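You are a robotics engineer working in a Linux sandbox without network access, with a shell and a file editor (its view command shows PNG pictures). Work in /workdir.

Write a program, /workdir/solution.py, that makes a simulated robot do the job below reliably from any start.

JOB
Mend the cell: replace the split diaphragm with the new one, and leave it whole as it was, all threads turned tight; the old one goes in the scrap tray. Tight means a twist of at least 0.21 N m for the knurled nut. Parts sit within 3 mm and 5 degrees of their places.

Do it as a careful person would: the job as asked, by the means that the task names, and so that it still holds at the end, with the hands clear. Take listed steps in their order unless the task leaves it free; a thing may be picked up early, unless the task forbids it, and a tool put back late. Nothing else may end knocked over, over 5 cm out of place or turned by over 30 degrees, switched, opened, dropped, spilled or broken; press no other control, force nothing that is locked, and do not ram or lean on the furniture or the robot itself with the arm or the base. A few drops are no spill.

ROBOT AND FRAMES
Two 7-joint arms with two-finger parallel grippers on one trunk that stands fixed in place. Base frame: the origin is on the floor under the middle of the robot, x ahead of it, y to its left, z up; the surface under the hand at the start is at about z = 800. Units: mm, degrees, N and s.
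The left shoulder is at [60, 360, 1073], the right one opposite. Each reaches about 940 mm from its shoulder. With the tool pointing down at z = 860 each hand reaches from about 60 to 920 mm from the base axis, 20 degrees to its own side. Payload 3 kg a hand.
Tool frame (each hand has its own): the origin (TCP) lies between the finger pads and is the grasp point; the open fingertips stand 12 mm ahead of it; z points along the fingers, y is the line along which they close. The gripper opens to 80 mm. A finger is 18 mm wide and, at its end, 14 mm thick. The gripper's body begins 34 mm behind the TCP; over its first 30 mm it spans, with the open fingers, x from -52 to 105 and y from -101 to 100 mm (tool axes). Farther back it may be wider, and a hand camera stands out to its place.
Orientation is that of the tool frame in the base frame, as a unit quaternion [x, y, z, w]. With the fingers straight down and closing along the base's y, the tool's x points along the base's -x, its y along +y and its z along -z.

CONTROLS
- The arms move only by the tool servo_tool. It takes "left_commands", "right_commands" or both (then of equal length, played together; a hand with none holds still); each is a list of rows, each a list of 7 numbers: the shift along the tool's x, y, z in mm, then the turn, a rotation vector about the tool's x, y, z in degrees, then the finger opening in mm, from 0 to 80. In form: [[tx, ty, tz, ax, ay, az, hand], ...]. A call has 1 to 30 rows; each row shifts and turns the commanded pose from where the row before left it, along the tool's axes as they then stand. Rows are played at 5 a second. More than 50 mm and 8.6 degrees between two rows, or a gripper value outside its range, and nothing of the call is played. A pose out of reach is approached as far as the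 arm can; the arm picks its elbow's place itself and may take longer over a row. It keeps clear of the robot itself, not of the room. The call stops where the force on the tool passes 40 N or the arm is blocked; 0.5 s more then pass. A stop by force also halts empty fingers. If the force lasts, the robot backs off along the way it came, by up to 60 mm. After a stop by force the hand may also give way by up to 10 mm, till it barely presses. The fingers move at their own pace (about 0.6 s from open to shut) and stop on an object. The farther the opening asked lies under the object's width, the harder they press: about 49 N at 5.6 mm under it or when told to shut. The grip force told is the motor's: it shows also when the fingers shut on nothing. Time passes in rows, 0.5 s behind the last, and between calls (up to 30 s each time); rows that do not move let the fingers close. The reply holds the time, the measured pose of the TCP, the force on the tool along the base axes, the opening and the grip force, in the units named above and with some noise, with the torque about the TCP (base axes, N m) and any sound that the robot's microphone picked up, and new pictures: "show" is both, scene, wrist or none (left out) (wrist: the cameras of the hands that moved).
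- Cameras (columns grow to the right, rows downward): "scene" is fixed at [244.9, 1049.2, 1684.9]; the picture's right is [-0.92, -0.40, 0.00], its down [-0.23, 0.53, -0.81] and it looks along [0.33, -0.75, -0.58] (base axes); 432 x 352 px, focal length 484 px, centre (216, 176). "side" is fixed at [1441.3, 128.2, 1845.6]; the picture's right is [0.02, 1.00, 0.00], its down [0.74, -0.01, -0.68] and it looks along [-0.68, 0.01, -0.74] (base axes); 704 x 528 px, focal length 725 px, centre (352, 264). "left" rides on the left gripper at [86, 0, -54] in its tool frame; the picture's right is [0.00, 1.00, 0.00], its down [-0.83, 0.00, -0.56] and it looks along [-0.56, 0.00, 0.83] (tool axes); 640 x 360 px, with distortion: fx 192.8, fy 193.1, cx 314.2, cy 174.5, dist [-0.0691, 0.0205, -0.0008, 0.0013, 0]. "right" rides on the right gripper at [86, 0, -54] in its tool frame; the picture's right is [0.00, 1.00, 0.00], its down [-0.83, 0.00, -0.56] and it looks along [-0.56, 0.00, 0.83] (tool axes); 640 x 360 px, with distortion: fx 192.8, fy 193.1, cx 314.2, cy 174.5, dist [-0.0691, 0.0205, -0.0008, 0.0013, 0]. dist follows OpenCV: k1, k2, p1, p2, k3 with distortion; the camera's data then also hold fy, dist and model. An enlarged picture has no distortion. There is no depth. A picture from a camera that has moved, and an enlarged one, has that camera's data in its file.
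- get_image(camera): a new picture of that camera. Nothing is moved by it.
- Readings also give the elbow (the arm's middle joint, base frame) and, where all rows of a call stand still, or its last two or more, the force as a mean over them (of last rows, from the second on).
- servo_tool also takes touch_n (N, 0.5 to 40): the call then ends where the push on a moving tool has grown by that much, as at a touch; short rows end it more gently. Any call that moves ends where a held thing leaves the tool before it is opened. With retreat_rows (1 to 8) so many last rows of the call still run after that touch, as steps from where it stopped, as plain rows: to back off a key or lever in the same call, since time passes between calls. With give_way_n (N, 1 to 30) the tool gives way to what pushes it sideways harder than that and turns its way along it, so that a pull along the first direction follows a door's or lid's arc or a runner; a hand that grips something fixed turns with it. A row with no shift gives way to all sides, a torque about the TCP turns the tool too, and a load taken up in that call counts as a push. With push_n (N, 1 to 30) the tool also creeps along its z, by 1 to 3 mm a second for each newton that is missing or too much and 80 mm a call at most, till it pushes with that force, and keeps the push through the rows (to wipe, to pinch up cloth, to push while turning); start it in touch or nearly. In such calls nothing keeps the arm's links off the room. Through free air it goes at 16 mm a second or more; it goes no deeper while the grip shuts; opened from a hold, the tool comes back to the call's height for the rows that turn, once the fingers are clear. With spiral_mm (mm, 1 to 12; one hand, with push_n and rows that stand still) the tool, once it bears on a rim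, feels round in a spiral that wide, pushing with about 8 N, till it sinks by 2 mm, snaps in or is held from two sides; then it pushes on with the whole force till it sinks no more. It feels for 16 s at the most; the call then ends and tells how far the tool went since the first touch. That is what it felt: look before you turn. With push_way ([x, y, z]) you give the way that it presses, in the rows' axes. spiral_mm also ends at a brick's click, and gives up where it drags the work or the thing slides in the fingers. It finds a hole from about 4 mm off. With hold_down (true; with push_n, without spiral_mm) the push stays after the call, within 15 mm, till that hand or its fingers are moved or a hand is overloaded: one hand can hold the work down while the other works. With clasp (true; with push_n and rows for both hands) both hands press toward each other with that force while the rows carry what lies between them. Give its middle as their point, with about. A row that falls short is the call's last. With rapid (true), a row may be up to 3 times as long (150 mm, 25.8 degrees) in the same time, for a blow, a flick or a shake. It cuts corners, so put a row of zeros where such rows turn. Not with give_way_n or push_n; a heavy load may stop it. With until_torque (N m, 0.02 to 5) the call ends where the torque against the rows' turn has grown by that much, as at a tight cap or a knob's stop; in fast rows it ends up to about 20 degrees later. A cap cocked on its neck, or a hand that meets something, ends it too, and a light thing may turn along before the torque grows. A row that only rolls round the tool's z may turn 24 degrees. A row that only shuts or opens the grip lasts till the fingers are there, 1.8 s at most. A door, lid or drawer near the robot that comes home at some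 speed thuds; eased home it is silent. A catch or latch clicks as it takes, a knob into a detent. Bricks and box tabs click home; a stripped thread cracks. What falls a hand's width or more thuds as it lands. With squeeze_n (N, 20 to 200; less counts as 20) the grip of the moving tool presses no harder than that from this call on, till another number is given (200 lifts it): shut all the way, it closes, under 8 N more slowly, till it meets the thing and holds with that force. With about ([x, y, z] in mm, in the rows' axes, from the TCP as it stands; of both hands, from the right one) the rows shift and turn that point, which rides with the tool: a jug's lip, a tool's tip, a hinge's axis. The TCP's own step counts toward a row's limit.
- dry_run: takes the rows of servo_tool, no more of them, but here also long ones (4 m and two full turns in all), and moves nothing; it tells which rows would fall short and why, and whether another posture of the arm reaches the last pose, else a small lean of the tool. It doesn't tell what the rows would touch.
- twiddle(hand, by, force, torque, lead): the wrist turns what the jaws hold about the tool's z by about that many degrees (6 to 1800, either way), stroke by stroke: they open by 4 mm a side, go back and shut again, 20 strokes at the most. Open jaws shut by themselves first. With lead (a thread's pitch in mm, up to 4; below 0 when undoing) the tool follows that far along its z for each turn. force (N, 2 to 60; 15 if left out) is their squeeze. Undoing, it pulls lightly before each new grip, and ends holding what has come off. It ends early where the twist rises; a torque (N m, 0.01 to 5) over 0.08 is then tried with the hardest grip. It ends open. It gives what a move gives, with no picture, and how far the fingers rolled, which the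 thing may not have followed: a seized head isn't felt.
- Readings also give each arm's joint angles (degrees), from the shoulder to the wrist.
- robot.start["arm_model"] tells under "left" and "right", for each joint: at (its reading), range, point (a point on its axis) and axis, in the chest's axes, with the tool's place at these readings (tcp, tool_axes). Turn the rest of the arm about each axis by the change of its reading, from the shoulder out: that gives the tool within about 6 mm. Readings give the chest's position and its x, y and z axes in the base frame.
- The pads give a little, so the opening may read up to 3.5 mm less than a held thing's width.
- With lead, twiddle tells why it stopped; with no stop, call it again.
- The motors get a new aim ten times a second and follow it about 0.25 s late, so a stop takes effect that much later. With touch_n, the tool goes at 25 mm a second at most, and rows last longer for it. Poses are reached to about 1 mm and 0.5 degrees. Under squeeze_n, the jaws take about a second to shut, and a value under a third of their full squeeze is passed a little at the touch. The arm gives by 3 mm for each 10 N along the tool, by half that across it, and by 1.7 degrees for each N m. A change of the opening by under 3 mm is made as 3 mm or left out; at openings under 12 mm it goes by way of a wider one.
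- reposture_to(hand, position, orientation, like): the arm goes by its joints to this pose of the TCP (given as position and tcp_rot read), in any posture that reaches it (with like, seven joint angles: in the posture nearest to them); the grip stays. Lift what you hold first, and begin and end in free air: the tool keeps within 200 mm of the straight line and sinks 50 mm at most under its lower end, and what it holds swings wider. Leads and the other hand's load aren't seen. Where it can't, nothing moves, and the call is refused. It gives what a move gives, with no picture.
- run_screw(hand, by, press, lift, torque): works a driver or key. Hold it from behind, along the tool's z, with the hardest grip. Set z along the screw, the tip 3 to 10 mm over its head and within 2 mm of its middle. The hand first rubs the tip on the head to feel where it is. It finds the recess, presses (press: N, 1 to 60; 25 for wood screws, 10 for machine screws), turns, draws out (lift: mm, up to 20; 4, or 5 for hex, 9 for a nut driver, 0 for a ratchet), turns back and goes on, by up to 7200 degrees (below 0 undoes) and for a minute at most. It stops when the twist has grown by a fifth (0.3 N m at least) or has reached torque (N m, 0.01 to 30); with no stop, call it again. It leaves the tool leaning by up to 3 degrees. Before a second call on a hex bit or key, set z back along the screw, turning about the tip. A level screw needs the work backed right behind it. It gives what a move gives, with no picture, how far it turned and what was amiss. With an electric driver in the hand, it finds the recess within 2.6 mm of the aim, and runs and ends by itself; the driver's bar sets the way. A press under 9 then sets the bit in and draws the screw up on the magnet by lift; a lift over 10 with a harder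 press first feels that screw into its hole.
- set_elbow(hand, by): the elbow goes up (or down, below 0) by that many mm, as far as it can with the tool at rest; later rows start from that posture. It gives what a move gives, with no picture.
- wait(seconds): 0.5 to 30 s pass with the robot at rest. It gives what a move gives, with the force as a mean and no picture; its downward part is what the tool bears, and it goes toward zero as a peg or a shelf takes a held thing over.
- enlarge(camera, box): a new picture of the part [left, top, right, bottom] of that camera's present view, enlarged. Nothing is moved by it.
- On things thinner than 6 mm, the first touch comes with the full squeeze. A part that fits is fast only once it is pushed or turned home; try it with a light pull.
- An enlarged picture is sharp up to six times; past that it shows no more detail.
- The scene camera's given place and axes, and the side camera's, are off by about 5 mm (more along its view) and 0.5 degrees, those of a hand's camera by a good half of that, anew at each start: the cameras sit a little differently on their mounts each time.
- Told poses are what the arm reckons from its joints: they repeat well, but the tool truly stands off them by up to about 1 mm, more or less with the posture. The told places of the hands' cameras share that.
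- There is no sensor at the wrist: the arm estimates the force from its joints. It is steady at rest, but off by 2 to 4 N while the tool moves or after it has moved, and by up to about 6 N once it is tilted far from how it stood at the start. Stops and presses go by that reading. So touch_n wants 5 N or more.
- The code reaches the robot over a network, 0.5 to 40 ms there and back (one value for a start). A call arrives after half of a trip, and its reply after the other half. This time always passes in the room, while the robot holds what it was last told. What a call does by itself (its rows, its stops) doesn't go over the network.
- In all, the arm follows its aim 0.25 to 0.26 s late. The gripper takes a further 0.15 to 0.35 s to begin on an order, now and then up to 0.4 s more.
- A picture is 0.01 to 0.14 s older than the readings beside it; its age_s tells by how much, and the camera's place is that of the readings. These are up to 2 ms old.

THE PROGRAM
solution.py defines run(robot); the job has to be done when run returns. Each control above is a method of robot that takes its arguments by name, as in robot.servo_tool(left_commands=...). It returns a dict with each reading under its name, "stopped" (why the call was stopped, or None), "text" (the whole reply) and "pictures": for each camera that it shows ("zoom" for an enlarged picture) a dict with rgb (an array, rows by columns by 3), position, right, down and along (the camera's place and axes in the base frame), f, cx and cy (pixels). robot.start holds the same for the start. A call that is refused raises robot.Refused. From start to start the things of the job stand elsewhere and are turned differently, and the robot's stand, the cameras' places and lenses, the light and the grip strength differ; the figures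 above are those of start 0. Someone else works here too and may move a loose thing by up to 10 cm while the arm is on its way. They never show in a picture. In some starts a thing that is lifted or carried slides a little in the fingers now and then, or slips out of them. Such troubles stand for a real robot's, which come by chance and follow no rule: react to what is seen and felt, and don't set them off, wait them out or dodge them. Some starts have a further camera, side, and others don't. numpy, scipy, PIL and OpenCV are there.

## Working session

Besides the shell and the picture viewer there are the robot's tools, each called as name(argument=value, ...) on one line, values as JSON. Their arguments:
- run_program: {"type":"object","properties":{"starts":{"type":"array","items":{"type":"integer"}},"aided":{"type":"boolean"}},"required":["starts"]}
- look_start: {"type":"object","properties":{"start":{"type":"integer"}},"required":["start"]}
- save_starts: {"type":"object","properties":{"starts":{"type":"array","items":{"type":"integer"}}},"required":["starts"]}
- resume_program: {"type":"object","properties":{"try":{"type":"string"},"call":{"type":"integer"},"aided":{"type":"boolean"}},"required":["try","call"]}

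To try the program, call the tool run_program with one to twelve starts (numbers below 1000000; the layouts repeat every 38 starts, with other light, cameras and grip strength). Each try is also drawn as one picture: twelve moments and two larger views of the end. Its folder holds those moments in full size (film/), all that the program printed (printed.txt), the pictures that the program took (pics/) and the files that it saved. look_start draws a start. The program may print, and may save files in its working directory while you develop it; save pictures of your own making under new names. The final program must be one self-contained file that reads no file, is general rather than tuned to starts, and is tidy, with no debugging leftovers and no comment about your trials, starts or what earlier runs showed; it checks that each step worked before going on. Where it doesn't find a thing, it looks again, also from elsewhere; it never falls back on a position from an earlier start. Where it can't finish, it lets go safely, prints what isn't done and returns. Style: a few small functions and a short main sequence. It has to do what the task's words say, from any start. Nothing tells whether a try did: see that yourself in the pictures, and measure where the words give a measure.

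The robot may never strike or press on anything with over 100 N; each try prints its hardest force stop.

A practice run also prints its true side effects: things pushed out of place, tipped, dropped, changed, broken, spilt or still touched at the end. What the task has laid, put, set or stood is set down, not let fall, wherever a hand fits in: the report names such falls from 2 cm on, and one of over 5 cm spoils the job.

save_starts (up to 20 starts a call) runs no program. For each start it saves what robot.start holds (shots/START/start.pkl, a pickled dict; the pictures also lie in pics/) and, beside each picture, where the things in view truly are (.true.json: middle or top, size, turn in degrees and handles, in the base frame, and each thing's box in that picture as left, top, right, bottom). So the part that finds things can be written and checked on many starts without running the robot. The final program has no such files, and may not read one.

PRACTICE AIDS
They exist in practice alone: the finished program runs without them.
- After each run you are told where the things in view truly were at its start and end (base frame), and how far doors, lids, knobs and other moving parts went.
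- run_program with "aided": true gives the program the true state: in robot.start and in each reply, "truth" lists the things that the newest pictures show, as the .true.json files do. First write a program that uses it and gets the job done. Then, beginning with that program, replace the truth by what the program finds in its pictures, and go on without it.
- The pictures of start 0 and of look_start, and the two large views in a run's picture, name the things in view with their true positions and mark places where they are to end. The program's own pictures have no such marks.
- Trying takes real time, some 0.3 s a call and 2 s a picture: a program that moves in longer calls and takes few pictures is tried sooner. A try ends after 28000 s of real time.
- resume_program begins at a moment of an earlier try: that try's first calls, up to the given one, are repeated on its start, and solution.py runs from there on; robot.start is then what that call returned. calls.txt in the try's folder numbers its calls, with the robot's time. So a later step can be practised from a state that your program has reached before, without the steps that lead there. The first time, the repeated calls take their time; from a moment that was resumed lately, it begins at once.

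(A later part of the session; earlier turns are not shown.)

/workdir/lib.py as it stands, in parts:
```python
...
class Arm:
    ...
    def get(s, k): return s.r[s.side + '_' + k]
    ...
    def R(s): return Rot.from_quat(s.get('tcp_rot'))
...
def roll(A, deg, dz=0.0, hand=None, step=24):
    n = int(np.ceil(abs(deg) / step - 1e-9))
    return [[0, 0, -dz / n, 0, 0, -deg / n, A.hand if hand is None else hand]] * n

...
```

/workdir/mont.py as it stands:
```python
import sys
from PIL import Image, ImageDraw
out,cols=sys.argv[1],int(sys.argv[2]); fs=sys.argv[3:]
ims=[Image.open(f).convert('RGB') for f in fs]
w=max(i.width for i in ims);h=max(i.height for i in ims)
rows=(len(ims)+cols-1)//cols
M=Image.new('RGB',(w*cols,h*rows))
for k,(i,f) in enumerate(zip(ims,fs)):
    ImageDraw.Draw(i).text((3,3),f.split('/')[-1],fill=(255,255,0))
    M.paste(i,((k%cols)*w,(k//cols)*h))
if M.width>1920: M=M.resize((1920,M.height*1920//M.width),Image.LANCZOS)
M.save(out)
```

```bash
cd /workdir; d=$(ls -d runs/* | tail -1); echo $d; cat $d/printed.txt; cd $d; python3 ../../mont.py ../../pics/a.png 3 v_n0_held.png v_n0_over.png v_n2_parked.png v_flange_on.png v_flange_grip.png v_flange_held.png v_flange_parked.png v_old_on.png v_old_grip.png v_old_held.png v_old_parked.png v_b0.png v_b1.png v_bare.png
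```

```text
runs/010_start10
at nut t=15.3 [704.2  70.  891.8] rot [  0.1   0.3 133.3] F [-1.6, -0.1, 0.9] T [0.08, -0.06, 0.06] open 38.1 0.1 stop None
[-14.5, 54.0, 52.5, 85.5, -45.4, 63.6, -179.3]
0 rise 1.4 [704.2  69.4 893.3] [-1.7, -0.6, -3.5] [19.8, 39.1, 5.4, 88.3, -4.1, 52.7, 88.1] 19.4
1 rise 1.0 [704.3  69.2 892.9] [-1.3, -2.0, -4.8] [18.8, 39.2, 6.7, 88.3, -5.0, 52.7, 88.5] 27.1
2 rise 1.1 [704.6  69.4 893.4] [-1.7, 0.6, -4.2] [19.1, 39.2, 6.3, 88.2, -4.9, 52.9, 88.7] 34.9
3 rise 1.2 [704.2  69.5 892.7] [-2.7, -0.8, -5.3] [18.8, 39.2, 6.8, 88.3, -5.2, 52.7, 88.6] 42.6
4 rise 1.3 [704.2  69.3 892.8] [-0.8, -1.3, -5.9] [19.2, 39.2, 6.2, 88.2, -4.6, 52.8, 88.6] 50.6
5 rise 1.0 [704.1  69.1 893.3] [0.2, -1.0, -3.9] [18.2, 39.3, 7.6, 88.1, -6.1, 53.1, 89.1] 58.2
6 rise 0.9 [704.1  69.5 893.7] [-1.6, -1.3, -4.2] [18.5, 39.1, 7.0, 88.2, -5.2, 52.9, 88.6] 66.0
7 rise 3.4 [704.7  69.5 897.2] [-1.7, 0.6, 0.9] [18.4, 38.9, 7.2, 88.2, -5.4, 53.2, 88.8] 73.5
lift t=74.7 [704.3  69.2 912.1] rot [-0.2  0.1 61.3] F [0.0, -0.3, -0.3] T [0.14, -0.02, -0.1] open 26.1 48.2 stop None
    knurled nut [704.0, 69.0, 902.0] 61.0 0 [891.0, 912.0]
    knurled nut [625.0, 18.0, 876.0] -87.0 0 [866.0, 886.0]
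    knurled nut [621.0, 112.0, 876.0] -87.0 0 [866.0, 886.0]
down t=80.9 [639.4 259.9 820.7] rot [ 0.   0.1 -0.3] F [0.6, 1.7, 0.6] T [-0.08, 0.17, 0.21] open 26.1 48.0 stop stopped in row 6 (left hand): the force on the tool changed by as much as was asked; the commanded pose now lies on the row's line, as far along as the tool got
    knurled nut [639.0, 260.0, 810.0] 0.0 0 [800.0, 820.0]
    knurled nut [625.0, 18.0, 876.0] -87.0 0 [866.0, 886.0]
    knurled nut [621.0, 112.0, 876.0] -87.0 0 [866.0, 886.0]
at nut t=89.4 [620.2 111.1 892.1] rot [  0.1  -0.4 134.8] F [-1.7, 1.0, 2.1] T [0.02, -0.13, 0.07] open 38.1 0.0 stop None
[-25.7, 39.1, 54.4, 110.8, -41.1, 51.9, -175.3]
0 rise 0.9 [621.1 111.9 893.5] [1.3, 1.7, -4.1] [18.3, 24.4, 5.8, 113.0, -3.6, 43.0, 89.3] 93.4
1 rise 1.1 [620.8 111.6 893.5] [-0.1, 0.1, -3.9] [19.7, 24.3, 4.4, 113.0, -2.9, 43.0, 88.9] 101.4
2 rise 1.0 [620.7 111.3 893. ] [-0.8, -1.6, -3.9] [19.2, 24.4, 4.9, 113.0, -3.2, 43.0, 89.0] 109.0
3 rise 1.2 [620.9 111.8 893.2] [-0.2, 1.3, -4.6] [18.2, 24.4, 5.9, 113.0, -3.4, 43.0, 88.8] 116.7
4 rise 1.1 [620.9 111.8 893. ] [2.4, -1.0, -4.4] [18.2, 24.4, 6.0, 113.1, -3.8, 42.8, 89.3] 124.4
5 rise 1.2 [621.  111.6 892.9] [1.3, 0.0, -3.5] [18.3, 24.4, 5.8, 113.1, -3.5, 42.9, 89.1] 132.0
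6 rise 1.1 [620.7 111.3 894.1] [-1.5, 1.0, -1.5] [17.7, 24.4, 6.5, 113.0, -3.8, 43.1, 89.4] 139.7
7 rise 3.4 [621.1 112.  897.4] [-1.1, 0.1, 0.8] [17.5, 24.0, 6.7, 113.1, -3.9, 43.1, 89.4] 147.6
lift t=148.7 [621.2 111.8 912.9] rot [ 0.   0.  62.8] F [-1.1, 0.3, -1.1] T [0.07, -0.08, -0.05] open 26.1 48.1 stop None
    knurled nut [639.0, 260.0, 810.0] 0.0 0 [800.0, 820.0]
    knurled nut [625.0, 18.0, 876.0] -87.0 0 [866.0, 886.0]
    knurled nut [621.0, 112.0, 902.0] 63.0 0 [892.0, 912.0]
down t=154.7 [570.7 259.6 820.6] rot [ 0.1  0.2 -0.7] F [-1.6, 0.9, 1.3] T [-0.05, -0.15, 0.03] open 26.1 48.1 stop stopped in row 6 (left hand): the force on the tool changed by as much as was asked; the commanded pose now lies on the row's line, as far along as the tool got
    knurled nut [639.0, 260.0, 810.0] 0.0 0 [800.0, 820.0]
    knurled nut [625.0, 18.0, 876.0] -87.0 0 [866.0, 886.0]
    knurled nut [571.0, 260.0, 810.0] -1.0 0 [800.0, 820.0]
at nut t=163.4 [625.2  17.7 892.3] rot [ -0.   -0.1 126.6] F [-1.4, -1.3, 1.3] T [0.19, -0.05, 0.03] open 38.1 0.0 stop None
[-13.3, 46.7, 53.4, 98.8, -43.8, 57.7, -176.9]
0 rise 1.0 [625.5  18.8 893.3] [-0.7, 1.5, -5.4] [27.6, 31.3, 3.9, 101.6, -2.8, 47.2, 87.7] 167.3
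1 rise 1.0 [625.1  18.3 893.2] [-6.0, 0.9, -4.0] [27.1, 31.4, 4.6, 101.4, -3.2, 47.4, 88.2] 174.9
2 rise 0.8 [625.3  18.3 893.4] [-5.6, -0.8, -2.5] [27.2, 31.4, 4.4, 101.3, -3.2, 47.7, 88.1] 182.7
3 rise 1.2 [625.1  18.4 893.1] [-1.0, -0.7, -4.1] [26.8, 31.4, 4.9, 101.5, -3.3, 47.4, 88.0] 190.0
4 rise 1.0 [625.4  18.3 893.6] [-1.3, 1.6, -4.6] [27.1, 31.3, 4.6, 101.5, -3.3, 47.3, 88.0] 197.6
5 rise 0.9 [625.4  18.6 893.3] [-1.9, -1.5, -5.4] [25.6, 31.4, 6.2, 101.5, -4.5, 47.4, 88.8] 205.5
6 rise 0.8 [625.2  18.4 893.9] [-1.6, 1.1, -5.1] [25.3, 31.3, 6.5, 101.6, -4.5, 47.3, 88.7] 213.2
7 rise 3.6 [625.5  18.  897.8] [-2.7, 1.0, 0.5] [25.7, 31.0, 6.1, 101.4, -4.4, 47.7, 88.7] 220.8
lift t=221.9 [625.7  18.2 913. ] rot [ 0.  -0.1 54.8] F [-0.5, -0.9, -0.9] T [0.14, 0.05, -0.07] open 26.1 48.3 stop None
    knurled nut [639.0, 260.0, 810.0] 0.0 0 [800.0, 820.0]
    knurled nut [626.0, 18.0, 902.0] 55.0 3 [891.0, 913.0]
    knurled nut [571.0, 260.0, 810.0] -1.0 0 [800.0, 820.0]
down t=228.1 [500.5 259.7 821.6] rot [-0.1  0.1 -0.7] F [-0.9, 1.1, 2.0] T [-0.09, 0.03, 0.05] open 26.1 47.7 stop stopped in row 6 (left hand): the force on the tool changed by as much as was asked; the commanded pose now lies on the row's line, as far along as the tool got
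    knurled nut [639.0, 260.0, 810.0] 0.0 0 [800.0, 820.0]
    knurled nut [499.0, 260.0, 810.0] 0.0 0 [800.0, 820.0]
    knurled nut [571.0, 260.0, 810.0] -1.0 0 [800.0, 820.0]
flange touch t=236.1 [649.8  65.7 878.1] rot [0.2 0.  0.3] F [-1.4, 1.3, 1.3] T [-0.12, -0.11, 0.06] open 60.2 0.1 stop stopped in row 8 (left hand): the force on the tool changed by as much as was asked; the commanded pose now lies on the row's line, as far along as the tool got
grip t=238.4 [649.7  65.8 879.1] rot [ 0.2 -0.1  0.3] F [-1.4, 1.6, 1.0] T [-0.04, -0.12, 0.07] open 47.5 47.6 stop None
lift t=240.8 [649.   65.9 909.4] rot [ 0.2 -0.1  0.3] F [-0.9, 0.9, -1.4] T [0.02, -0.05, -0.1] open 47.5 48.0 stop None
    clamp flange [663.0, 66.0, 899.0] -87.0 0 [888.0, 909.0]
    split diaphragm [650.0, 66.0, 852.0] -87.0 0 [847.0, 858.0]
down t=245.9 [620.5 379.9 821.1] rot [ 0.1 -0.1  0.3] F [-0.9, 1.2, 1.0] T [-0.03, -0.01, 0.07] open 47.5 47.8 stop stopped in row 7 (left hand): the force on the tool changed by as much as was asked; the commanded pose now lies on the row's line, as far along as the tool got
    clamp flange [634.0, 381.0, 810.0] -87.0 0 [800.0, 821.0]
old t=253.7 [650.6  66.5 861. ] rot [ 0.1 -0.1  0.3] F [-1.8, 1.0, 1.4] T [-0.03, -0.1, 0.03] open 68.5 0.0 stop None
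grip t=255.4 [650.6  66.5 861. ] rot [ 0.1 -0.1  0.3] F [-2.0, 1.1, 1.3] T [-0.04, -0.11, 0.02] open 53.1 23.4 stop None
lift t=258.1 [650.6  66.2 875.8] rot [ 0.1 -0.1  0.3] F [-0.7, 0.3, 1.1] T [0.01, 0.0, 0.05] open 53.1 23.9 stop None
    split diaphragm [650.0, 66.0, 867.0] -87.0 1 [862.0, 873.0]
down t=263.8 [500.3  19.7 814. ] rot [ 0.1 -0.1  0.3] F [-2.1, -0.8, 2.5] T [0.12, -0.1, 0.09] open 53.1 22.9 stop stopped in row 7 (left hand): the force on the tool changed by as much as was asked; the commanded pose now lies on the row's line, as far along as the tool got
    split diaphragm [501.0, 21.0, 805.0] -87.0 0 [800.0, 811.0]
```

View /workdir/pics/a.png

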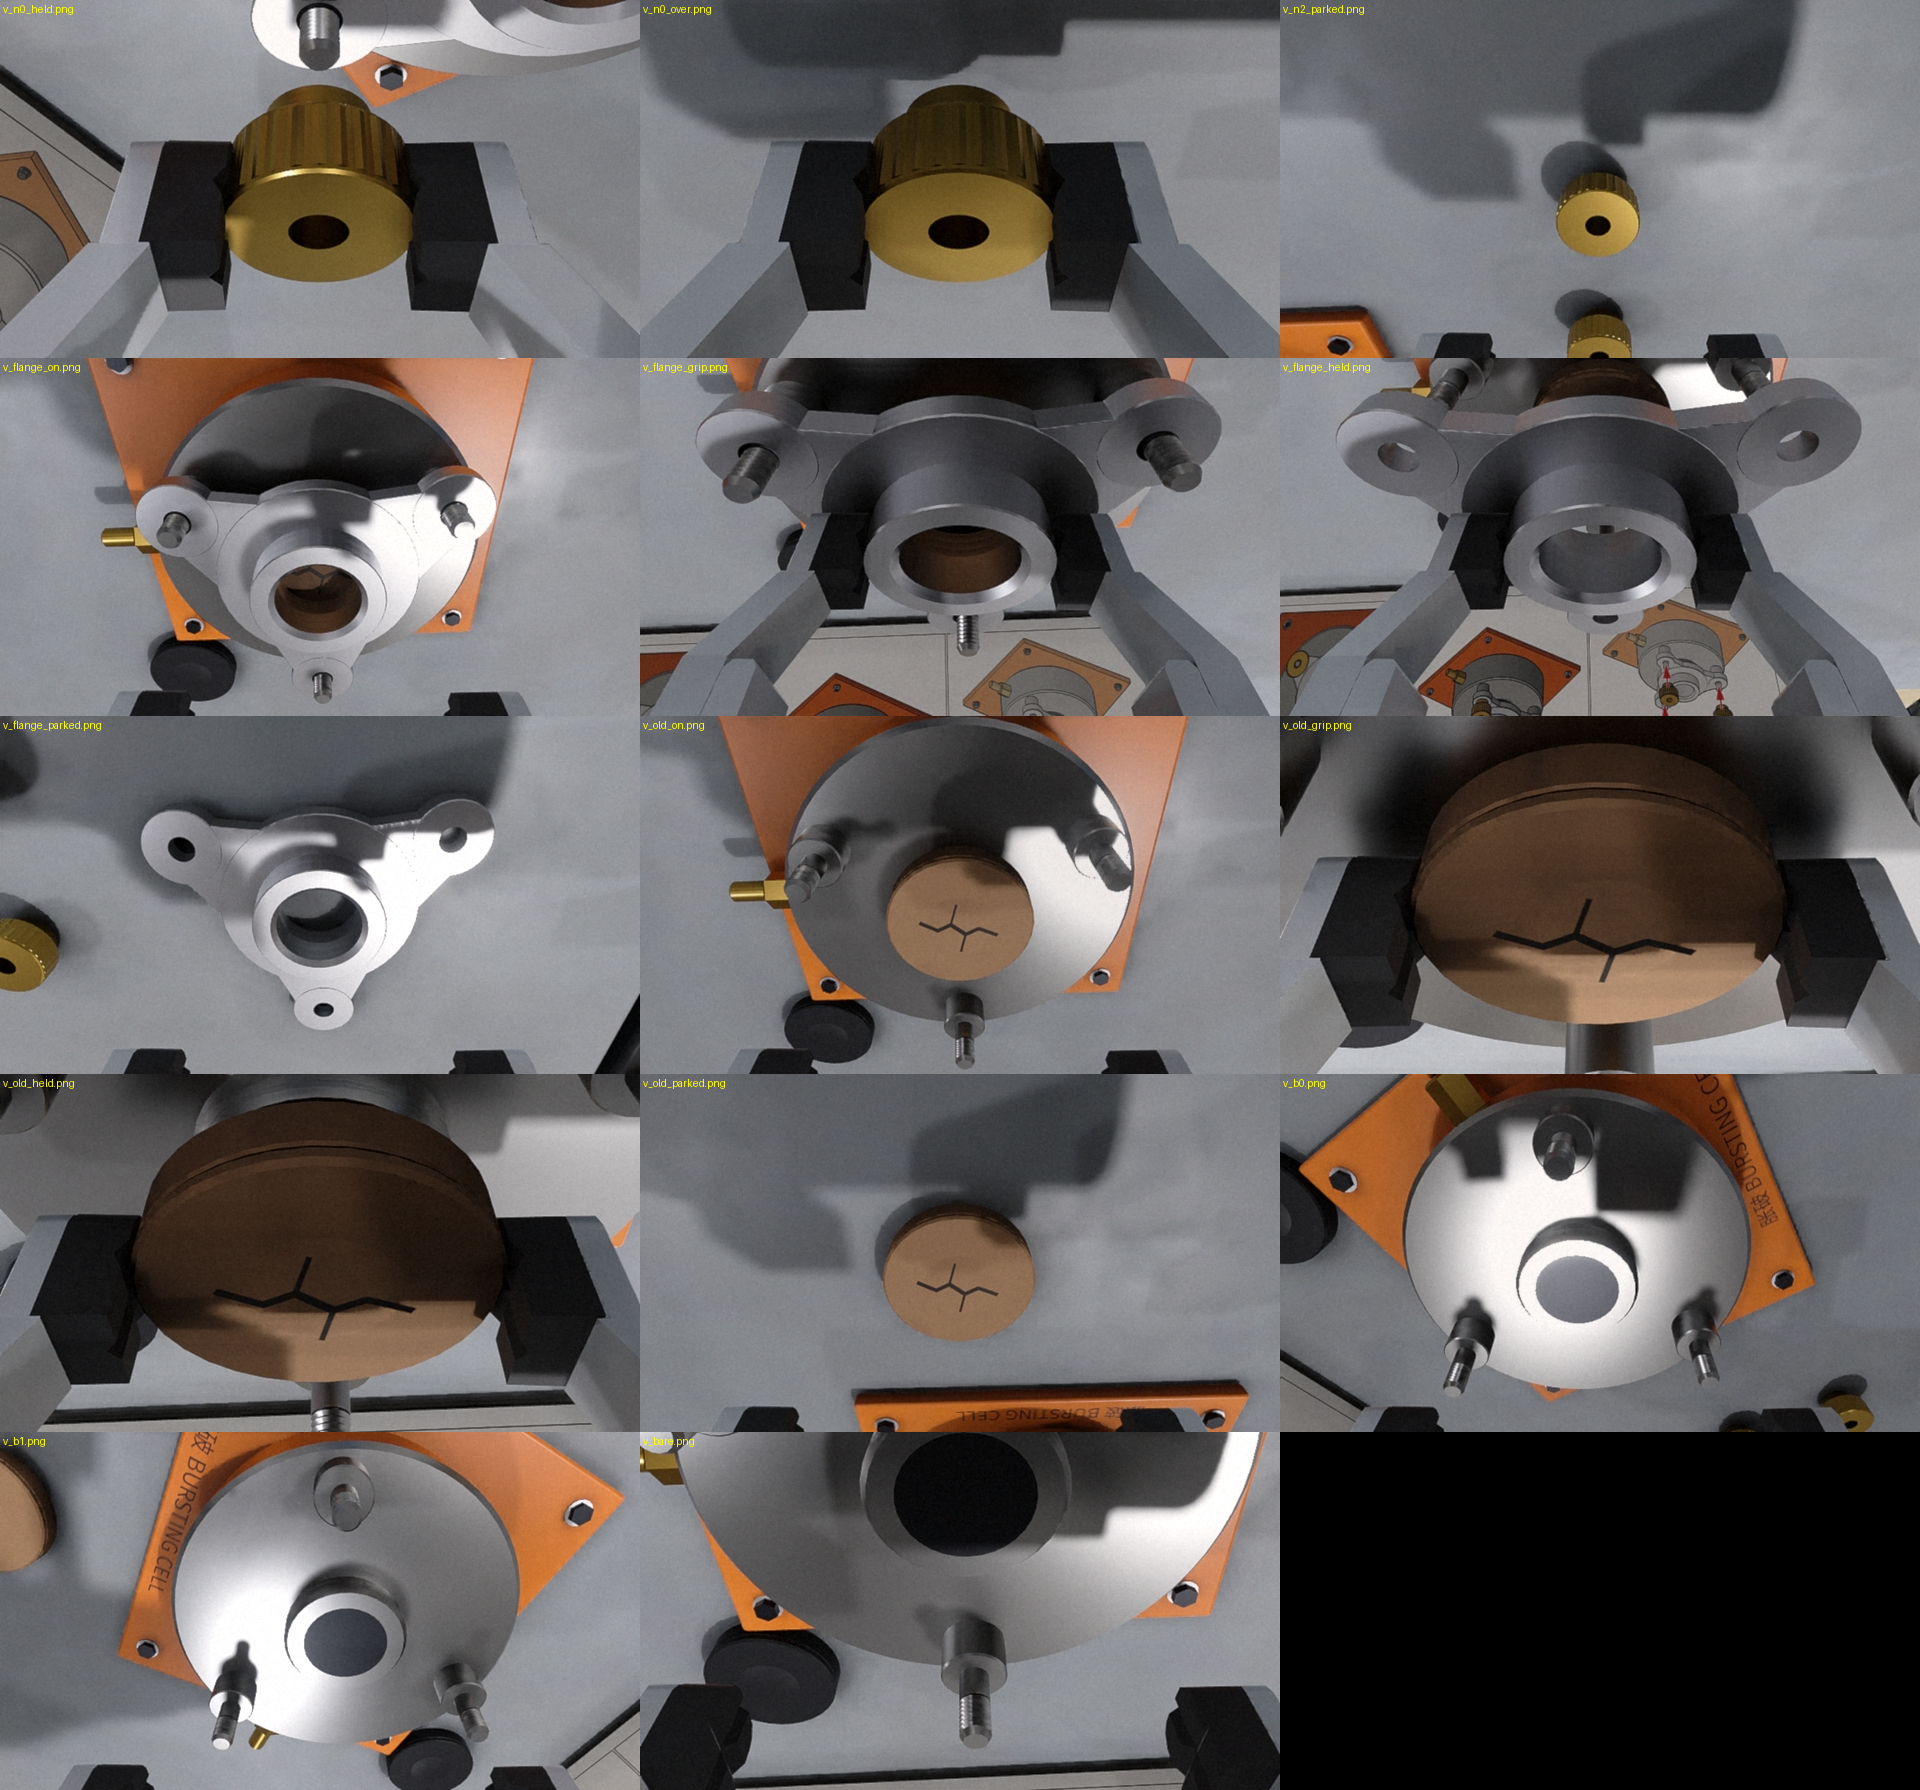

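```bash
cd /workdir; cat > vis.py <<'E'
import numpy as np, cv2
from scipy.spatial.transform import Rotation as Rot
from scipy.ndimage import map_coordinates
np.set_printoptions(suppress=True, precision=2, linewidth=200)

class View:
    def __init__(s, pic, mount=None):
        s.pic = pic
        s.mount = np.zeros(6) if mount is None else mount
        s.axes = np.array([pic['right'], pic['down'], pic['along']], float)
        s.rgb = np.asarray(pic['rgb'], np.float32)
        s.img = cv2.GaussianBlur(np.log(s.rgb + 20), (0, 0), 1.0)
    def eye(s):
        return np.array(s.pic['position']) + s.mount[3:] @ s.axes
    def project(s, P, mount=None):
        m = s.mount if mount is None else mount
        q = ((P - np.array(s.pic['position'])) @ s.axes.T - m[3:]) @ Rot.from_rotvec(m[:3], degrees=True).as_matrix()
        z = np.maximum(q[..., 2], 1e-3)
        x, y = np.clip(q[..., 0] / z, -3, 3), np.clip(q[..., 1] / z, -3, 3)
        if 'dist' in s.pic:
            k1, k2, p1, p2, k3 = s.pic['dist']
            r2 = x * x + y * y
            k = 1 + r2 * (k1 + r2 * (k2 + r2 * k3))
            x, y = x * k + 2 * p1 * x * y + p2 * (r2 + 2 * x * x), y * k + p1 * (r2 + 2 * y * y) + 2 * p2 * x * y
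        return np.stack([s.pic['f'] * x + s.pic['cx'] - .5, s.pic.get('fy', s.pic['f']) * y + s.pic['cy'] - .5], -1)
    def flat(s, c, half, mm):
        g = np.arange(-half, half + 1e-6, mm)
        P = np.stack([*np.meshgrid(c[0] + g, c[1] + g, indexing='ij'), np.full((len(g),) * 2, c[2])], -1)
        uv = s.project(P).astype(np.float32)
        return P, cv2.remap(s.rgb, uv[..., 0], uv[..., 1], cv2.INTER_LINEAR, borderValue=(np.nan,) * 3)

def ring(c, r, n=48, a0=0, a1=360, R=None):
    a = np.radians(np.linspace(a0, a1, n, endpoint=False))
    d = np.stack([np.cos(a), np.sin(a), 0 * a], -1)
    t = np.stack([-np.sin(a), np.cos(a), 0 * a], -1)
    if R is not None: d, t = R.apply(d), R.apply(t)
    return np.hstack([c + r * d, t])

def edges(v, C, reach, mount=None):
    uv = v.project(C[:, :3], mount)
    t = v.project(C[:, :3] + 0.01 * C[:, 3:], mount) - uv
    n = np.stack([t[:, 1], -t[:, 0]], -1) / np.linalg.norm(t, axis=1)[:, None]
    px = v.pic['f'] / np.linalg.norm(C[:, :3] - v.eye(), axis=1).mean()
    w = max(2.0, reach * px)
    s = np.arange(-int(2 * w) - 2, int(2 * w) + 3) / 2
    g = (uv[:, None] + s[None, :, None] * n[:, None]).astype(np.float32)
    prof = cv2.remap(v.img, g[..., 0], g[..., 1], cv2.INTER_CUBIC, borderValue=(np.nan,) * 3)
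    m = np.linalg.norm(prof[:, 2:] - prof[:, :-2], axis=2)
    ok = np.isfinite(m).all(1); m = np.nan_to_num(m); s = s[1:-1]
    peak = (m[:, 1:-1] >= m[:, :-2]) & (m[:, 1:-1] > m[:, 2:])
    sc = peak * m[:, 1:-1] * np.exp(-(s[1:-1] / w) ** 2)
    k = sc.argmax(1) + 1; i = np.arange(len(C))
    a, b, c = m[i, k - 1], m[i, k], m[i, k + 1]
    off = s[k] + 0.25 * (a - c) / np.minimum(a - 2 * b + c, -1e-9)
    ok &= sc.max(1) > 0.02
    return uv + np.where(ok, off, 0)[:, None] * n, n, ok * np.minimum(1, b / 0.15)

def fit(views, model, x0, sigma, reaches=(3, 2, 1, .6, .4, .4)):
    x = np.array(x0, float); x0 = x.copy(); sigma = np.array(sigma, float)
    for reach in reaches:
        found = [edges(v, *model(x, v)[:1], reach, model(x, v)[1]) for v in views]
        def res(x):
            return np.concatenate([((v.project(model(x, v)[0][:, :3], model(x, v)[1]) - uv) * n).sum(1) for v, (uv, n, w) in zip(views, found)])
        w0 = np.concatenate([f[2] for f in found])
        r = res(x); J = np.stack([(res(x + 0.01 * e) - r) / 0.01 for e in np.eye(len(x))], 1)
        dx = 0 * x
        for it in range(12):
            e = r + J @ dx
            w = w0 / (1 + (e / max(0.5, reach * 2 * 0.8 ** it)) ** 2) ** 2
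            dx = np.linalg.solve(J.T * w @ J + np.diag(1 / sigma ** 2), -J.T * w @ r - (x - x0) / sigma ** 2)
        x = x + dx
    e = r + J @ dx
    return x, np.mean((np.abs(e) < 1) & (w0 > 0)), e, w0

def draw(v, C, mount=None, S=2):
    im = cv2.resize(np.asarray(v.pic['rgb']), None, fx=S, fy=S, interpolation=cv2.INTER_CUBIC)
    for u in v.project(C[:, :3], mount):
        if np.isfinite(u).all() and abs(u).max()<5000: cv2.circle(im, tuple(np.round((u + .5) * S - .5).astype(int)), 1, (255, 0, 0), -1)
    return im
def tri(c, yaw, r=54):
    a = np.radians(yaw + np.array([0, 120, 240]))
    return c + r * np.stack([np.cos(a), np.sin(a), 0 * a], -1)
def ringscore(rgb, mm, radii):
    img = cv2.GaussianBlur(np.log(rgb + 20), (0, 0), 1.0)
    gx, gy = np.gradient(img, axis=(0, 1))
    g = np.nan_to_num(((gx + 1j * gy) ** 2).sum(2)); g = g / (np.abs(g) + 0.002)
    h = int(max(radii) / mm) + 4
    X, Y = np.mgrid[-h:h + 1, -h:h + 1]; rr = np.hypot(X, Y)
    k = 0
    for r in radii:
        b = np.exp(-(rr - r / mm) ** 2); k = k + b / b.sum() / len(radii)
    k = k * np.exp(2j * np.arctan2(Y, X))
    return cv2.filter2D(g.real, -1, k.real) + cv2.filter2D(g.imag, -1, k.imag)
E
cat > g1.py <<'E'
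from vis import *
import pickle,glob
from PIL import Image
def coarse(v,c):
    P,rgb=v.flat(c,85,0.5); S=ringscore(rgb,0.5,[4.25,13.5]); best=None
    for yaw in np.arange(-20,20,0.5):
        T=sum(np.roll(S,tuple(-np.round(d[:2]/0.5).astype(int)),(0,1)) for d in tri(np.zeros(3),yaw))/3
        i=np.unravel_index(T.argmax(),T.shape)
        if best is None or T[i]>best[0]: best=(T[i],P[i],yaw)
    return best
for f in sorted(glob.glob('runs/009_*/views.pkl'))+['runs/010_start10/views.pkl']:
    D=pickle.load(open(f,'rb'))
    N=np.array([t['centre'] for t in D['c0']['truth'] if t['name']=='knurled nut']); c=N.mean(0); c[2]=886
    vs=[View(D[k]['pic']) for k in ('high_z','c0','c1','c2') if k in D]
    co=[coarse(v,c) for v in vs]
    print(f,c,[(round(float(b[0]),2),b[1]-c,b[2]) for b in co])
    from scipy.optimize import least_squares
    def r0(x): return np.concatenate([(v.project(tri(np.r_[x[6:8],886],x[8]),x[:6])-v.project(tri(b[1],b[2]))).ravel() for v,b in zip(vs,co)]+[x[:3]/.3,x[3:6]/3])
    x0=least_squares(r0,np.r_[np.zeros(6),c[:2],co[0][2]]).x
    def model(x,v):
        return np.vstack([ring(p,r) for p in tri(np.r_[x[6:8],886],x[8],x[11]) for r in x[9:11]]), x[:6]
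    x,q,e,w=fit(vs,model,np.r_[x0,4.25,13.5,54],[1]*3+[5]*3+[9]*3+[1,1,1],reaches=(1.5,1,.6,.4,.4))
    print('  ',x0,'\n  ',x,q,np.median(abs(e)))
np.save('mount10.npy',x)
Image.fromarray(np.vstack([draw(v,model(x,v)[0],x[:6]) for v in vs[:2]])).save('pics/a.png')
E
time python3 g1.py
```

```text
runs/009_start0/views.pkl [729.33 154.67 886.  ] [(0.85, array([3.5, 4.5, 0. ]), np.float64(-3.0)), (0.78, array([-1.5,  5.5,  0. ]), np.float64(-3.0)), (0.81, array([ 5., -2.,  0.]), np.float64(-3.0)), (0.7, array([-5. , -3.5,  0. ]), np.float64(-3.0))]
   [ -0.12  -0.28  -0.14  -2.88  -3.96  -2.34 728.79 154.77  -2.98] 
   [ -0.08  -0.44  -0.29  -2.25  -3.84  -1.14 728.9  154.53  -3.11   4.07  13.73  53.93] 0.8854166666666666 0.2787036327748627
runs/009_start1/views.pkl [648.  34. 886.] [(0.87, array([-0.5, -2.5,  0. ]), np.float64(-2.5)), (0.83, array([ 2.5, -2. ,  0. ]), np.float64(-2.5)), (0.9, array([-2.5, -1. ,  0. ]), np.float64(-2.5)), (0.68, array([0.5, 3. , 0. ]), np.float64(-2.5))]
   [ -0.09  -0.08  -0.11   3.14   0.13   0.33 648.15  34.07  -2.43] 
   [ -0.22  -0.12  -0.1    3.25  -0.29  -0.68 648.33  34.18  -2.34   3.9   13.82  54.24] 0.8203125 0.3109851244178089
runs/009_start2/views.pkl [758.   223.33 886.  ] [(0.57, array([ 4.5, -3. ,  0. ]), np.float64(6.5)), (0.47, array([6.5, 4. , 0. ]), np.float64(5.5)), (0.43, array([-5.5, -6.5,  0. ]), np.float64(12.0)), (0.42, array([-2.5,  7.5,  0. ]), np.float64(11.5))]
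   [  0.83  -0.54  -0.52   7.92  -0.78  -2.82 757.35 225.3    9.66] 
   [  0.46  -0.31  -0.15   6.55  -2.4   -3.05 758.2  223.29   8.87   4.31  14.04  54.63] 0.4782986111111111 0.34578509350045217
runs/009_start4/views.pkl [642.33 -31.33 886.  ] [(0.87, array([ 7. , -0.5,  0. ]), np.float64(-6.5)), (0.8, array([4., 6., 0.]), np.float64(-6.5)), (0.89, array([ 3. , -5.5,  0. ]), np.float64(-6.0)), (0.78, array([-6.,  1.,  0.]), np.float64(-6.0))]
   [  0.15   0.12   0.07   0.22  -4.9   -3.72 642.65 -30.87  -6.23] 
   [ -0.04   0.32   0.3   -0.42  -5.47  -5.03 642.85 -30.91  -6.35   4.16  13.74  54.41] 0.8871527777777778 0.2620618012966886
runs/009_start5/views.pkl [717.    37.33 886.  ] [(0.86, array([ 5. , -2.5,  0. ]), np.float64(-4.0)), (0.84, array([4.5, 3. , 0. ]), np.float64(-4.0)), (0.9, array([ 0., -6.,  0.]), np.float64(-4.0)), (0.75, array([-6.,  3.,  0.]), np.float64(-4.0))]
   [  0.07  -0.05  -0.09   2.92  -4.25  -3.04 716.5   37.41  -3.94] 
   [ -0.17   0.02  -0.04   2.79  -5.    -4.53 716.93  37.28  -4.09   4.17  13.8   54.34] 0.8984375 0.2423436539085687
runs/009_start6/views.pkl [684.33 224.   886.  ] [(0.88, array([ 3.5, -3.5,  0. ]), np.float64(2.0)), (0.82, array([4.5, 1. , 0. ]), np.float64(2.0)), (0.87, array([-1., -5.,  0.]), np.float64(2.5)), (0.72, array([-4.,  3.,  0.]), np.float64(2.5))]
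   [  0.03   0.01  -0.06   3.24  -2.95  -2.07 684.15 223.72   2.35] 
   [ -0.1    0.06  -0.02   2.92  -3.22  -2.52 684.39 223.81   2.29   3.81  13.73  53.92] 0.8185763888888888 0.31528999745359343
runs/009_start7/views.pkl [782.33 292.67 886.  ] [(0.7, array([ 0. , -0.5,  0. ]), np.float64(7.0)), (0.59, array([-85. ,  47.5,   0. ]), np.float64(-7.5)), (0.55, array([-2.,  1.,  0.]), np.float64(7.0)), (0.45, array([1., 1., 0.]), np.float64(7.0))]
   [ 12.51   9.76   8.32 -56.28  28.12   9.53 755.32 302.79  -2.05] 
   [ 12.66   9.7    8.3  -55.32  27.89  10.94 755.23 302.44  -1.85   4.41  13.51  53.79] 0.1857638888888889 0.10449270323366949
runs/009_start8/views.pkl [641.33 111.   886.  ] [(0.77, array([ 3. , -2.5,  0. ]), np.float64(0.0)), (0.58, array([4. , 2.5, 0. ]), np.float64(0.0)), (0.61, array([ 0.5, -4. ,  0. ]), np.float64(0.0)), (0.56, array([-4. ,  2.5,  0. ]), np.float64(0.0))]
   [ -0.37   0.21   0.12   1.57  -4.3   -1.78 641.37 111.27  -0.02] 
   [ -0.18   0.17   0.02   1.75  -3.62   1.26 641.16 111.12  -0.11   3.94  13.75  54.16] 0.8411458333333334 0.2641714697394689
runs/009_start9/views.pkl [749.67  44.67 886.  ] [(0.6, array([0.5, 0. , 0. ]), np.float64(-3.0)), (0.43, array([-83., -49.,   0.]), np.float64(2.0)), (0.54, array([-84.5, -50.5,   0. ]), np.float64(2.0)), (0.41, array([ 2.5, -3.5,  0. ]), np.float64(-8.0))]
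   [ 28.79 -11.97 -10.63  43.75  77.37  62.35 702.91  15.69   1.9 ] 
   [ 27.96 -12.57 -10.61  44.47  75.28  61.14 703.04  15.06   2.06   4.05  13.96  53.74] 0.10243055555555555 0.37808897356643634
runs/010_start10/views.pkl [650.    66.33 886.  ] [(0.52, array([-83. ,  49.5,   0. ]), np.float64(-2.0)), (0.44, array([-84.5,  48.5,   0. ]), np.float64(-1.0)), (0.41, array([ 4. , -3.5,  0. ]), np.float64(-2.5))]
   [-22.28 -14.98 -10.59  29.38 -37.28  16.2  584.36  95.86  -0.61] 
   [-22.44 -15.02 -10.54  28.8  -37.41  16.07 584.44  96.15  -1.44   4.31  13.62  53.96] 0.14930555555555555 0.29496706124327027
real	0m4.518s
user	0m4.438s
sys	0m0.184s
```

View /workdir/pics/a.png

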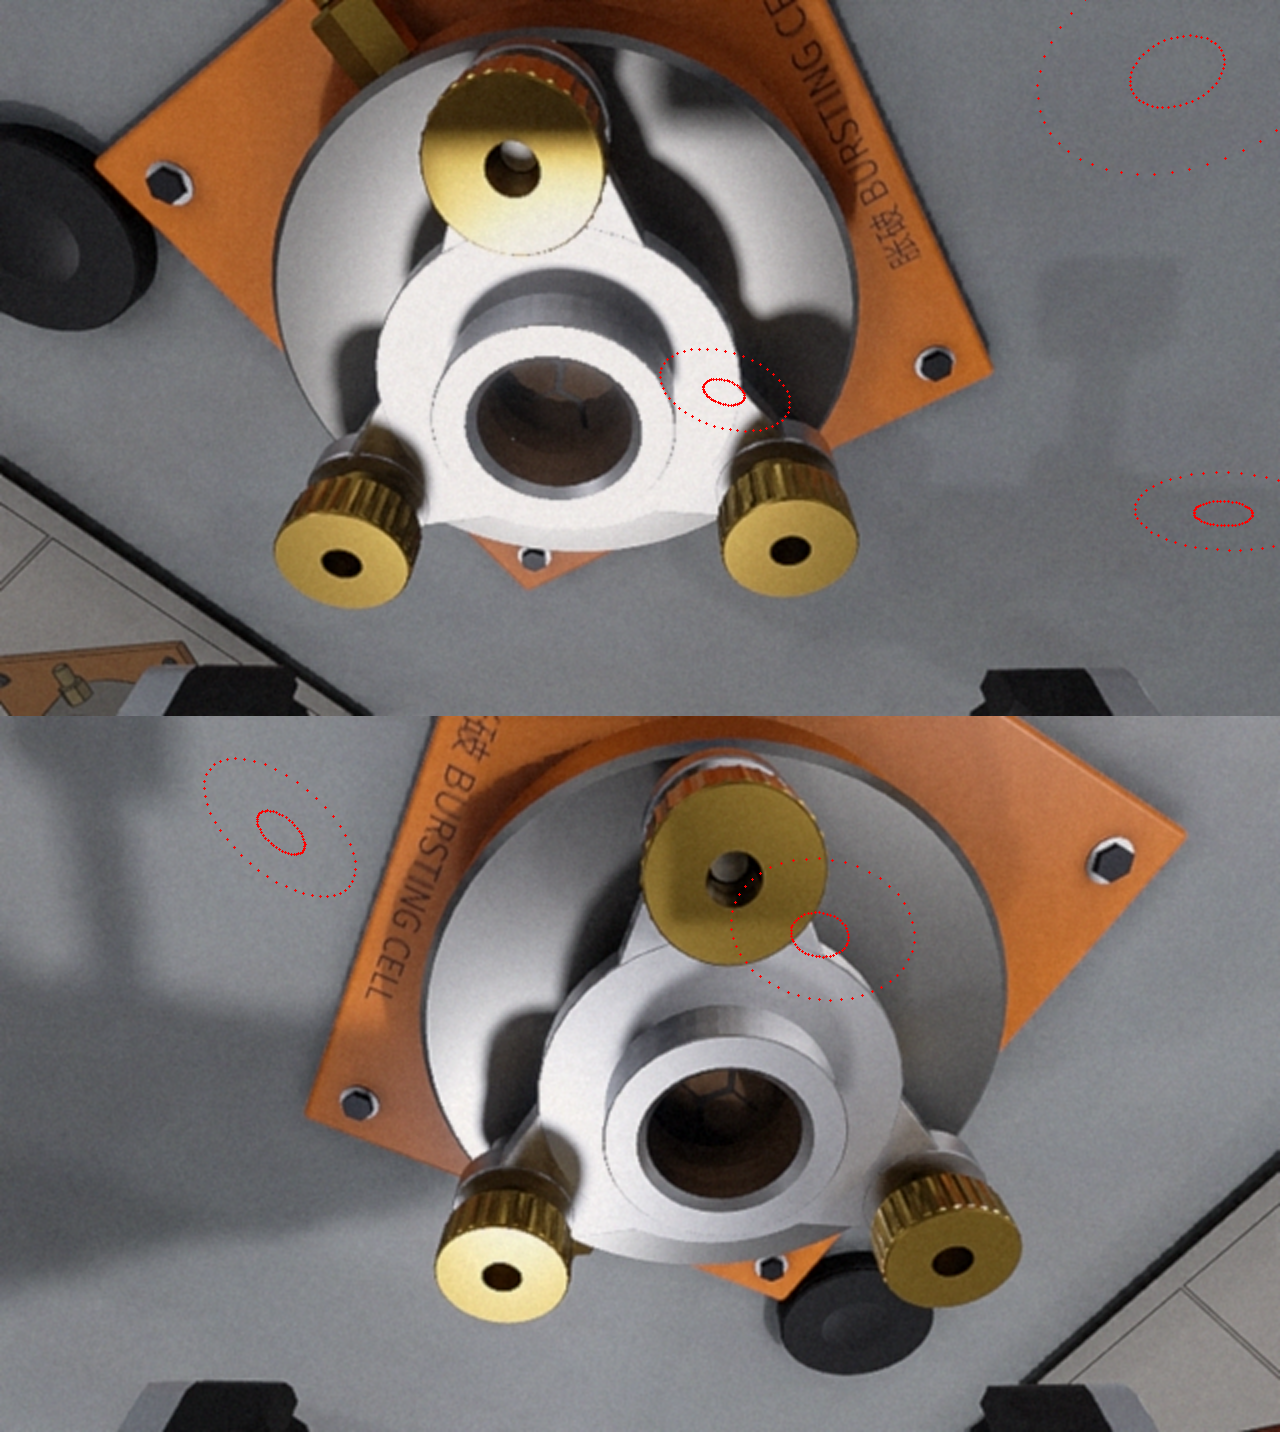

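```bash
cd /workdir; python3 - <<'E'
s=open('vis.py').read()
s=s.replace("s.img = cv2.GaussianBlur(np.log(s.rgb + 20), (0, 0), 1.0)","s.img = cv2.GaussianBlur(s.rgb, (0, 0), 1.0)")
s=s.replace("m = np.linalg.norm(prof[:, 2:] - prof[:, :-2], axis=2)","m = np.linalg.norm(prof[:, 2:] - prof[:, :-2], axis=2) / (20 + prof.mean((1, 2)))[:, None]")
open('vis.py','w').write(s)
E
cat > g1.py <<'E'
from vis import *
import pickle,glob
from PIL import Image
from scipy.optimize import least_squares
from scipy.ndimage import maximum_filter, shift
def coarse(v,c):
    P,rgb=v.flat(c,95,0.5); S=ringscore(rgb,0.5,[4.25,13.7]); best=None
    M=maximum_filter(S,15)
    for yaw in np.arange(-20,20,3):
        T=sum(shift(M,-d[:2]/0.5,order=0) for d in tri(np.zeros(3),yaw))/3
        i=np.unravel_index(T.argmax(),T.shape)
        if best is None or T[i]>best[0]: best=(T[i],P[i],yaw)
    out=[]
    for n in tri(best[1],best[2]):
        T=S*(np.linalg.norm(P-n,axis=2)<8); out.append(P[np.unravel_index(T.argmax(),T.shape)])
    return best[0],np.array(out),best[2]
if __name__=='__main__':
  for f in sorted(glob.glob('runs/009_*/views.pkl'))+['runs/010_start10/views.pkl']:
    D=pickle.load(open(f,'rb'))
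    N=np.array([t['centre'] for t in D['c0']['truth'] if t['name']=='knurled nut']); c=N.mean(0); c[2]=886
    vs=[View(D[k]['pic']) for k in ('high_z','c0','c1','c2') if k in D]
    co=[coarse(v,c) for v in vs]
    print(f,c,[(round(float(b[0]),2)) for b in co])
    def r0(x): return np.concatenate([(v.project(tri(np.r_[x[6:8],886],x[8]),x[:6])-v.project(b[1])).ravel() for v,b in zip(vs,co)]+[x[:3]/.3,x[3:6]/3])
    x0=least_squares(r0,np.r_[np.zeros(6),c[:2],co[0][2]]).x
    def model(x,v):
        return np.vstack([ring(p,r) for p in tri(np.r_[x[6:8],886],x[8],x[11]) for r in x[9:11]]), x[:6]
    x,q,e,w=fit(vs,model,np.r_[x0,4.25,13.7,54],[1]*3+[5]*3+[9]*3+[1,1,1],reaches=(1,.6,.4,.4))
    print('  ',x0,'\n  ',x,'%.2f %.2f'%(q,np.median(abs(e))))
    x,q,e,w=fit(vs,model,np.r_[x0,4.25,13.7,54],[1]*3+[5]*3+[9]*3+[1,1,.001],reaches=(1,.6,.4,.4))
    print('  ',x,'%.2f %.2f'%(q,np.median(abs(e))))
  np.save('mount10.npy',x)
  Image.fromarray(np.vstack([draw(v,model(x,v)[0],x[:6]) for v in vs[:2]])).save('pics/a.png')
E
time python3 g1.py
```

```text
runs/009_start0/views.pkl [729.33 154.67 886.  ] [0.85, 0.84, 0.89, 0.73]
   [  0.1   -0.35  -0.2   -2.47  -3.32  -1.38 728.69 154.55  -3.13] 
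   [ -0.01  -0.48  -0.27  -2.08  -3.62  -0.92 728.87 154.5   -3.15   4.17  13.67  53.89] 0.89 0.21
   [ -0.06  -0.49  -0.26  -2.06  -3.75  -1.23 728.91 154.5   -3.17   4.17  13.69  54.  ] 0.90 0.22
runs/009_start1/views.pkl [648.  34. 886.] [0.86, 0.83, 0.89, 0.67]
   [  0.16  -0.12  -0.14   3.28   0.8    0.14 647.99  34.13  -2.34] 
   [ -0.2   -0.1   -0.13   3.21  -0.25  -0.74 648.32  34.19  -2.31   4.08  13.8   54.27] 0.85 0.27
   [ -0.1   -0.07  -0.15   3.12   0.04   0.02 648.23  34.21  -2.27   4.07  13.74  54.  ] 0.85 0.27
runs/009_start2/views.pkl [758.   223.33 886.  ] [0.9, 0.85, 0.82, 0.71]
   [  0.23  -0.02  -0.07   3.14  -3.95   1.65 757.34 223.32   6.47] 
   [  0.03  -0.09  -0.16   3.3   -4.58   1.02 757.66 223.3    6.45   4.26  13.75  54.3 ] 0.89 0.22
   [  0.14  -0.19  -0.05   3.56  -4.23   1.83 757.56 223.23   6.3    4.24  13.68  54.  ] 0.89 0.24
runs/009_start4/views.pkl [642.33 -31.33 886.  ] [0.87, 0.82, 0.89, 0.78]
   [  0.09   0.15   0.09   0.14  -5.12  -3.84 642.58 -30.94  -6.32] 
   [  0.     0.34   0.28  -0.48  -5.32  -4.86 642.84 -30.91  -6.33   4.23  13.73  54.36] 0.89 0.23
   [  0.14   0.3    0.35  -0.36  -4.92  -3.88 642.72 -30.96  -6.41   4.22  13.64  54.  ] 0.89 0.25
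runs/009_start5/views.pkl [717.    37.33 886.  ] [0.85, 0.84, 0.89, 0.75]
   [  0.08   0.07  -0.     2.66  -4.28  -3.69 716.68  37.35  -4.16] 
   [ -0.09   0.02  -0.05   2.8   -4.73  -4.21 716.91  37.27  -4.08   4.24  13.72  54.26] 0.88 0.19
   [  0.02  -0.01  -0.02   2.87  -4.38  -3.51 716.82  37.25  -4.12   4.21  13.65  54.  ] 0.88 0.20
runs/009_start6/views.pkl [684.33 224.   886.  ] [0.88, 0.83, 0.88, 0.73]
   [  0.15   0.09   0.     2.91  -2.47  -2.87 684.17 223.81   2.24] 
   [  0.02   0.12  -0.07   2.79  -2.84  -1.98 684.34 223.86   2.38   4.    13.64  53.83] 0.85 0.26
   [ -0.05   0.14  -0.07   2.75  -3.04  -2.44 684.4  223.86   2.39   4.01  13.68  54.  ] 0.84 0.26
runs/009_start7/views.pkl [782.33 292.67 886.  ] [0.85, 0.84, 0.81, 0.64]
   [  0.04  -0.03  -0.04   0.94   1.04  -4.09 782.46 292.66   7.01] 
   [ -0.12  -0.11  -0.1    1.44   0.62  -3.97 782.71 292.92   7.04   4.08  13.7   53.87] 0.77 0.27
   [ -0.17  -0.09  -0.11   1.38   0.47  -4.32 782.75 292.93   7.06   4.08  13.73  54.  ] 0.78 0.27
runs/009_start8/views.pkl [641.33 111.   886.  ] [0.86, 0.85, 0.89, 0.68]
   [  0.07   0.08   0.01   2.07  -2.87   1.51 640.86 111.12  -0.07] 
   [ -0.14   0.2   -0.01   1.66  -3.52   1.55 641.16 111.14  -0.08   4.1   13.71  54.1 ] 0.86 0.21
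   [ -0.1    0.22  -0.03   1.61  -3.42   1.8  641.13 111.16  -0.05   4.09  13.68  54.  ] 0.86 0.21
runs/009_start9/views.pkl [749.67  44.67 886.  ] [0.88, 0.82, 0.85, 0.65]
   [  0.14  -0.25  -0.19   1.7   -0.65   4.81 749.44  44.82  -2.9 ] 
   [ -0.05  -0.31  -0.15   1.88  -1.09   5.09 749.9   44.77  -2.91   4.25  13.65  54.18] 0.84 0.18
   [  0.03  -0.3   -0.16   1.85  -0.89   5.54 749.84  44.77  -2.9    4.24  13.61  54.  ] 0.84 0.19
runs/010_start10/views.pkl [650.    66.33 886.  ] [0.84, 0.84, 0.64]
   [  0.25   0.01  -0.02   0.77   0.36   6.01 649.91  66.53   2.56] 
   [ -0.02  -0.01  -0.04   0.82  -0.34   7.17 650.14  66.54   2.46   4.19  13.55  53.81] 0.82 0.21
   [ -0.05  -0.02  -0.03   0.83  -0.4    6.64 650.21  66.54   2.46   4.21  13.6   54.  ] 0.82 0.19
real	0m6.479s
user	0m6.444s
sys	0m0.284s
```

```bash
cd /workdir; cat > g2.py <<'E'
from vis import *
import pickle
from PIL import Image
from scipy.ndimage import maximum_filter
D=pickle.load(open('runs/010_start10/views.pkl','rb')); x=np.load('mount10.npy'); m=x[:6]; c=np.r_[x[6:8],0]; yaw=x[8]
V={k:View(D[k]['pic'],m) for k in D}
def strength(v,C):
    uv=v.project(C[:,:3]); t=v.project(C[:,:3]+.01*C[:,3:])-uv
    n=np.stack([t[:,1],-t[:,0]],-1)/np.linalg.norm(t,axis=1)[:,None]
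    g=np.stack([uv+.7*n,uv-.7*n],1).astype(np.float32)
    p=cv2.remap(v.img,g[...,0],g[...,1],cv2.INTER_LINEAR,borderValue=(np.nan,)*3)
    s=np.linalg.norm(p[:,0]-p[:,1],axis=1)/(20+p.mean((1,2)))
    return s/(s+0.1)
def scan(keys,cs,rs,zs,name):
    S=np.array([[np.nanmean(np.concatenate([strength(V[k],ring(p+[0,0,z],r,90)) for k in keys for p in cs])) for r in rs] for z in zs])
    pk=np.argwhere((S==maximum_filter(S,7))); pk=sorted(pk,key=lambda i:-S[tuple(i)])[:9]
    print(name,[('r%.2f z%.2f %.2f'%(rs[j],zs[i],S[i,j])) for i,j in pk])
scan(['c0','c1','c2','flange_on','flange_grip'],[c],np.arange(12,40,.2),np.arange(855,882,.25),'flange')
scan(['flange_on','flange_grip'],tri(c,yaw),np.arange(2,16,.2),np.arange(856,884,.25),'ears')
scan(['b0','b1','b2','bare'],[c],np.arange(12,28,.2),np.arange(835,860,.25),'boss')
scan(['b0','b1','b2','bare'],[c],np.arange(55,75,.25),np.arange(805,850,.5),'body')
scan(['b0','b1','b2','bare'],tri(c,yaw),np.arange(2,12,.2),np.arange(835,884,.25),'posts')
scan(['old_on','old_grip'],[c],np.arange(22,29,.1),np.arange(844,861,.2),'old')
P,rgb=V['c0'].flat(np.r_[c[:2],808],130,.4); P2,rgb2=V['c1'].flat(np.r_[c[:2],808],130,.4)
Image.fromarray(np.nan_to_num(np.hstack([rgb,rgb2])).astype(np.uint8)).save('pics/a.png')
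E
time python3 g2.py; ls runs/010_start10/pics/*zoom.json | while read f; do grep -l '"position": \[487' $f; done
```

```text
flange ['r15.20 z877.25 0.79', 'r17.20 z879.25 0.71', 'r13.00 z881.25 0.49', 'r37.80 z865.75 0.48', 'r12.80 z870.00 0.46', 'r23.40 z879.00 0.45', 'r23.80 z866.25 0.44', 'r16.00 z865.25 0.39', 'r13.80 z861.25 0.39']
ears ['r4.40 z866.75 0.63', 'r3.00 z877.25 0.60', 'r4.00 z876.00 0.59', 'r2.60 z870.75 0.50', 'r2.00 z862.00 0.49', 'r3.80 z872.75 0.48', 'r2.80 z868.50 0.48', 'r2.60 z869.50 0.48', 'r2.60 z874.50 0.44']
boss ['r15.40 z855.25 0.84', 'r21.40 z855.25 0.55', 'r23.00 z844.75 0.51', 'r19.20 z849.50 0.47', 'r23.20 z853.00 0.46', 'r21.20 z847.25 0.44', 'r12.40 z848.75 0.34', 'r20.40 z839.50 0.33', 'r19.40 z836.50 0.33']
body ['r67.00 z843.00 0.66', 'r65.00 z845.50 0.64', 'r74.00 z836.50 0.35', 'r65.75 z832.00 0.27', 'r68.25 z831.50 0.26', 'r68.25 z826.50 0.26', 'r71.25 z823.00 0.26', 'r73.75 z844.00 0.24', 'r73.00 z821.00 0.24']
posts ['r4.00 z876.00 0.60', 'r9.20 z857.75 0.60', 'r3.00 z877.50 0.59', 'r4.20 z859.00 0.58', 'r4.20 z867.25 0.57', 'r2.20 z865.25 0.51', 'r9.00 z845.75 0.51', 'r4.20 z871.25 0.51', 'r2.60 z851.50 0.50']
old ['r27.00 z857.80 0.62', 'r26.20 z858.60 0.56', 'r27.40 z848.60 0.43', 'r26.50 z847.00 0.42', 'r26.90 z847.60 0.42', 'r27.90 z860.20 0.32', 'r24.40 z847.60 0.32', 'r28.20 z845.40 0.31', 'r24.10 z852.00 0.31']
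runs/010_start10/pics/157_zoom.json
runs/010_start10/pics/168_zoom.json
runs/010_start10/pics/192_zoom.json
real	0m38.230s
user	0m38.256s
sys	0m0.172s
```

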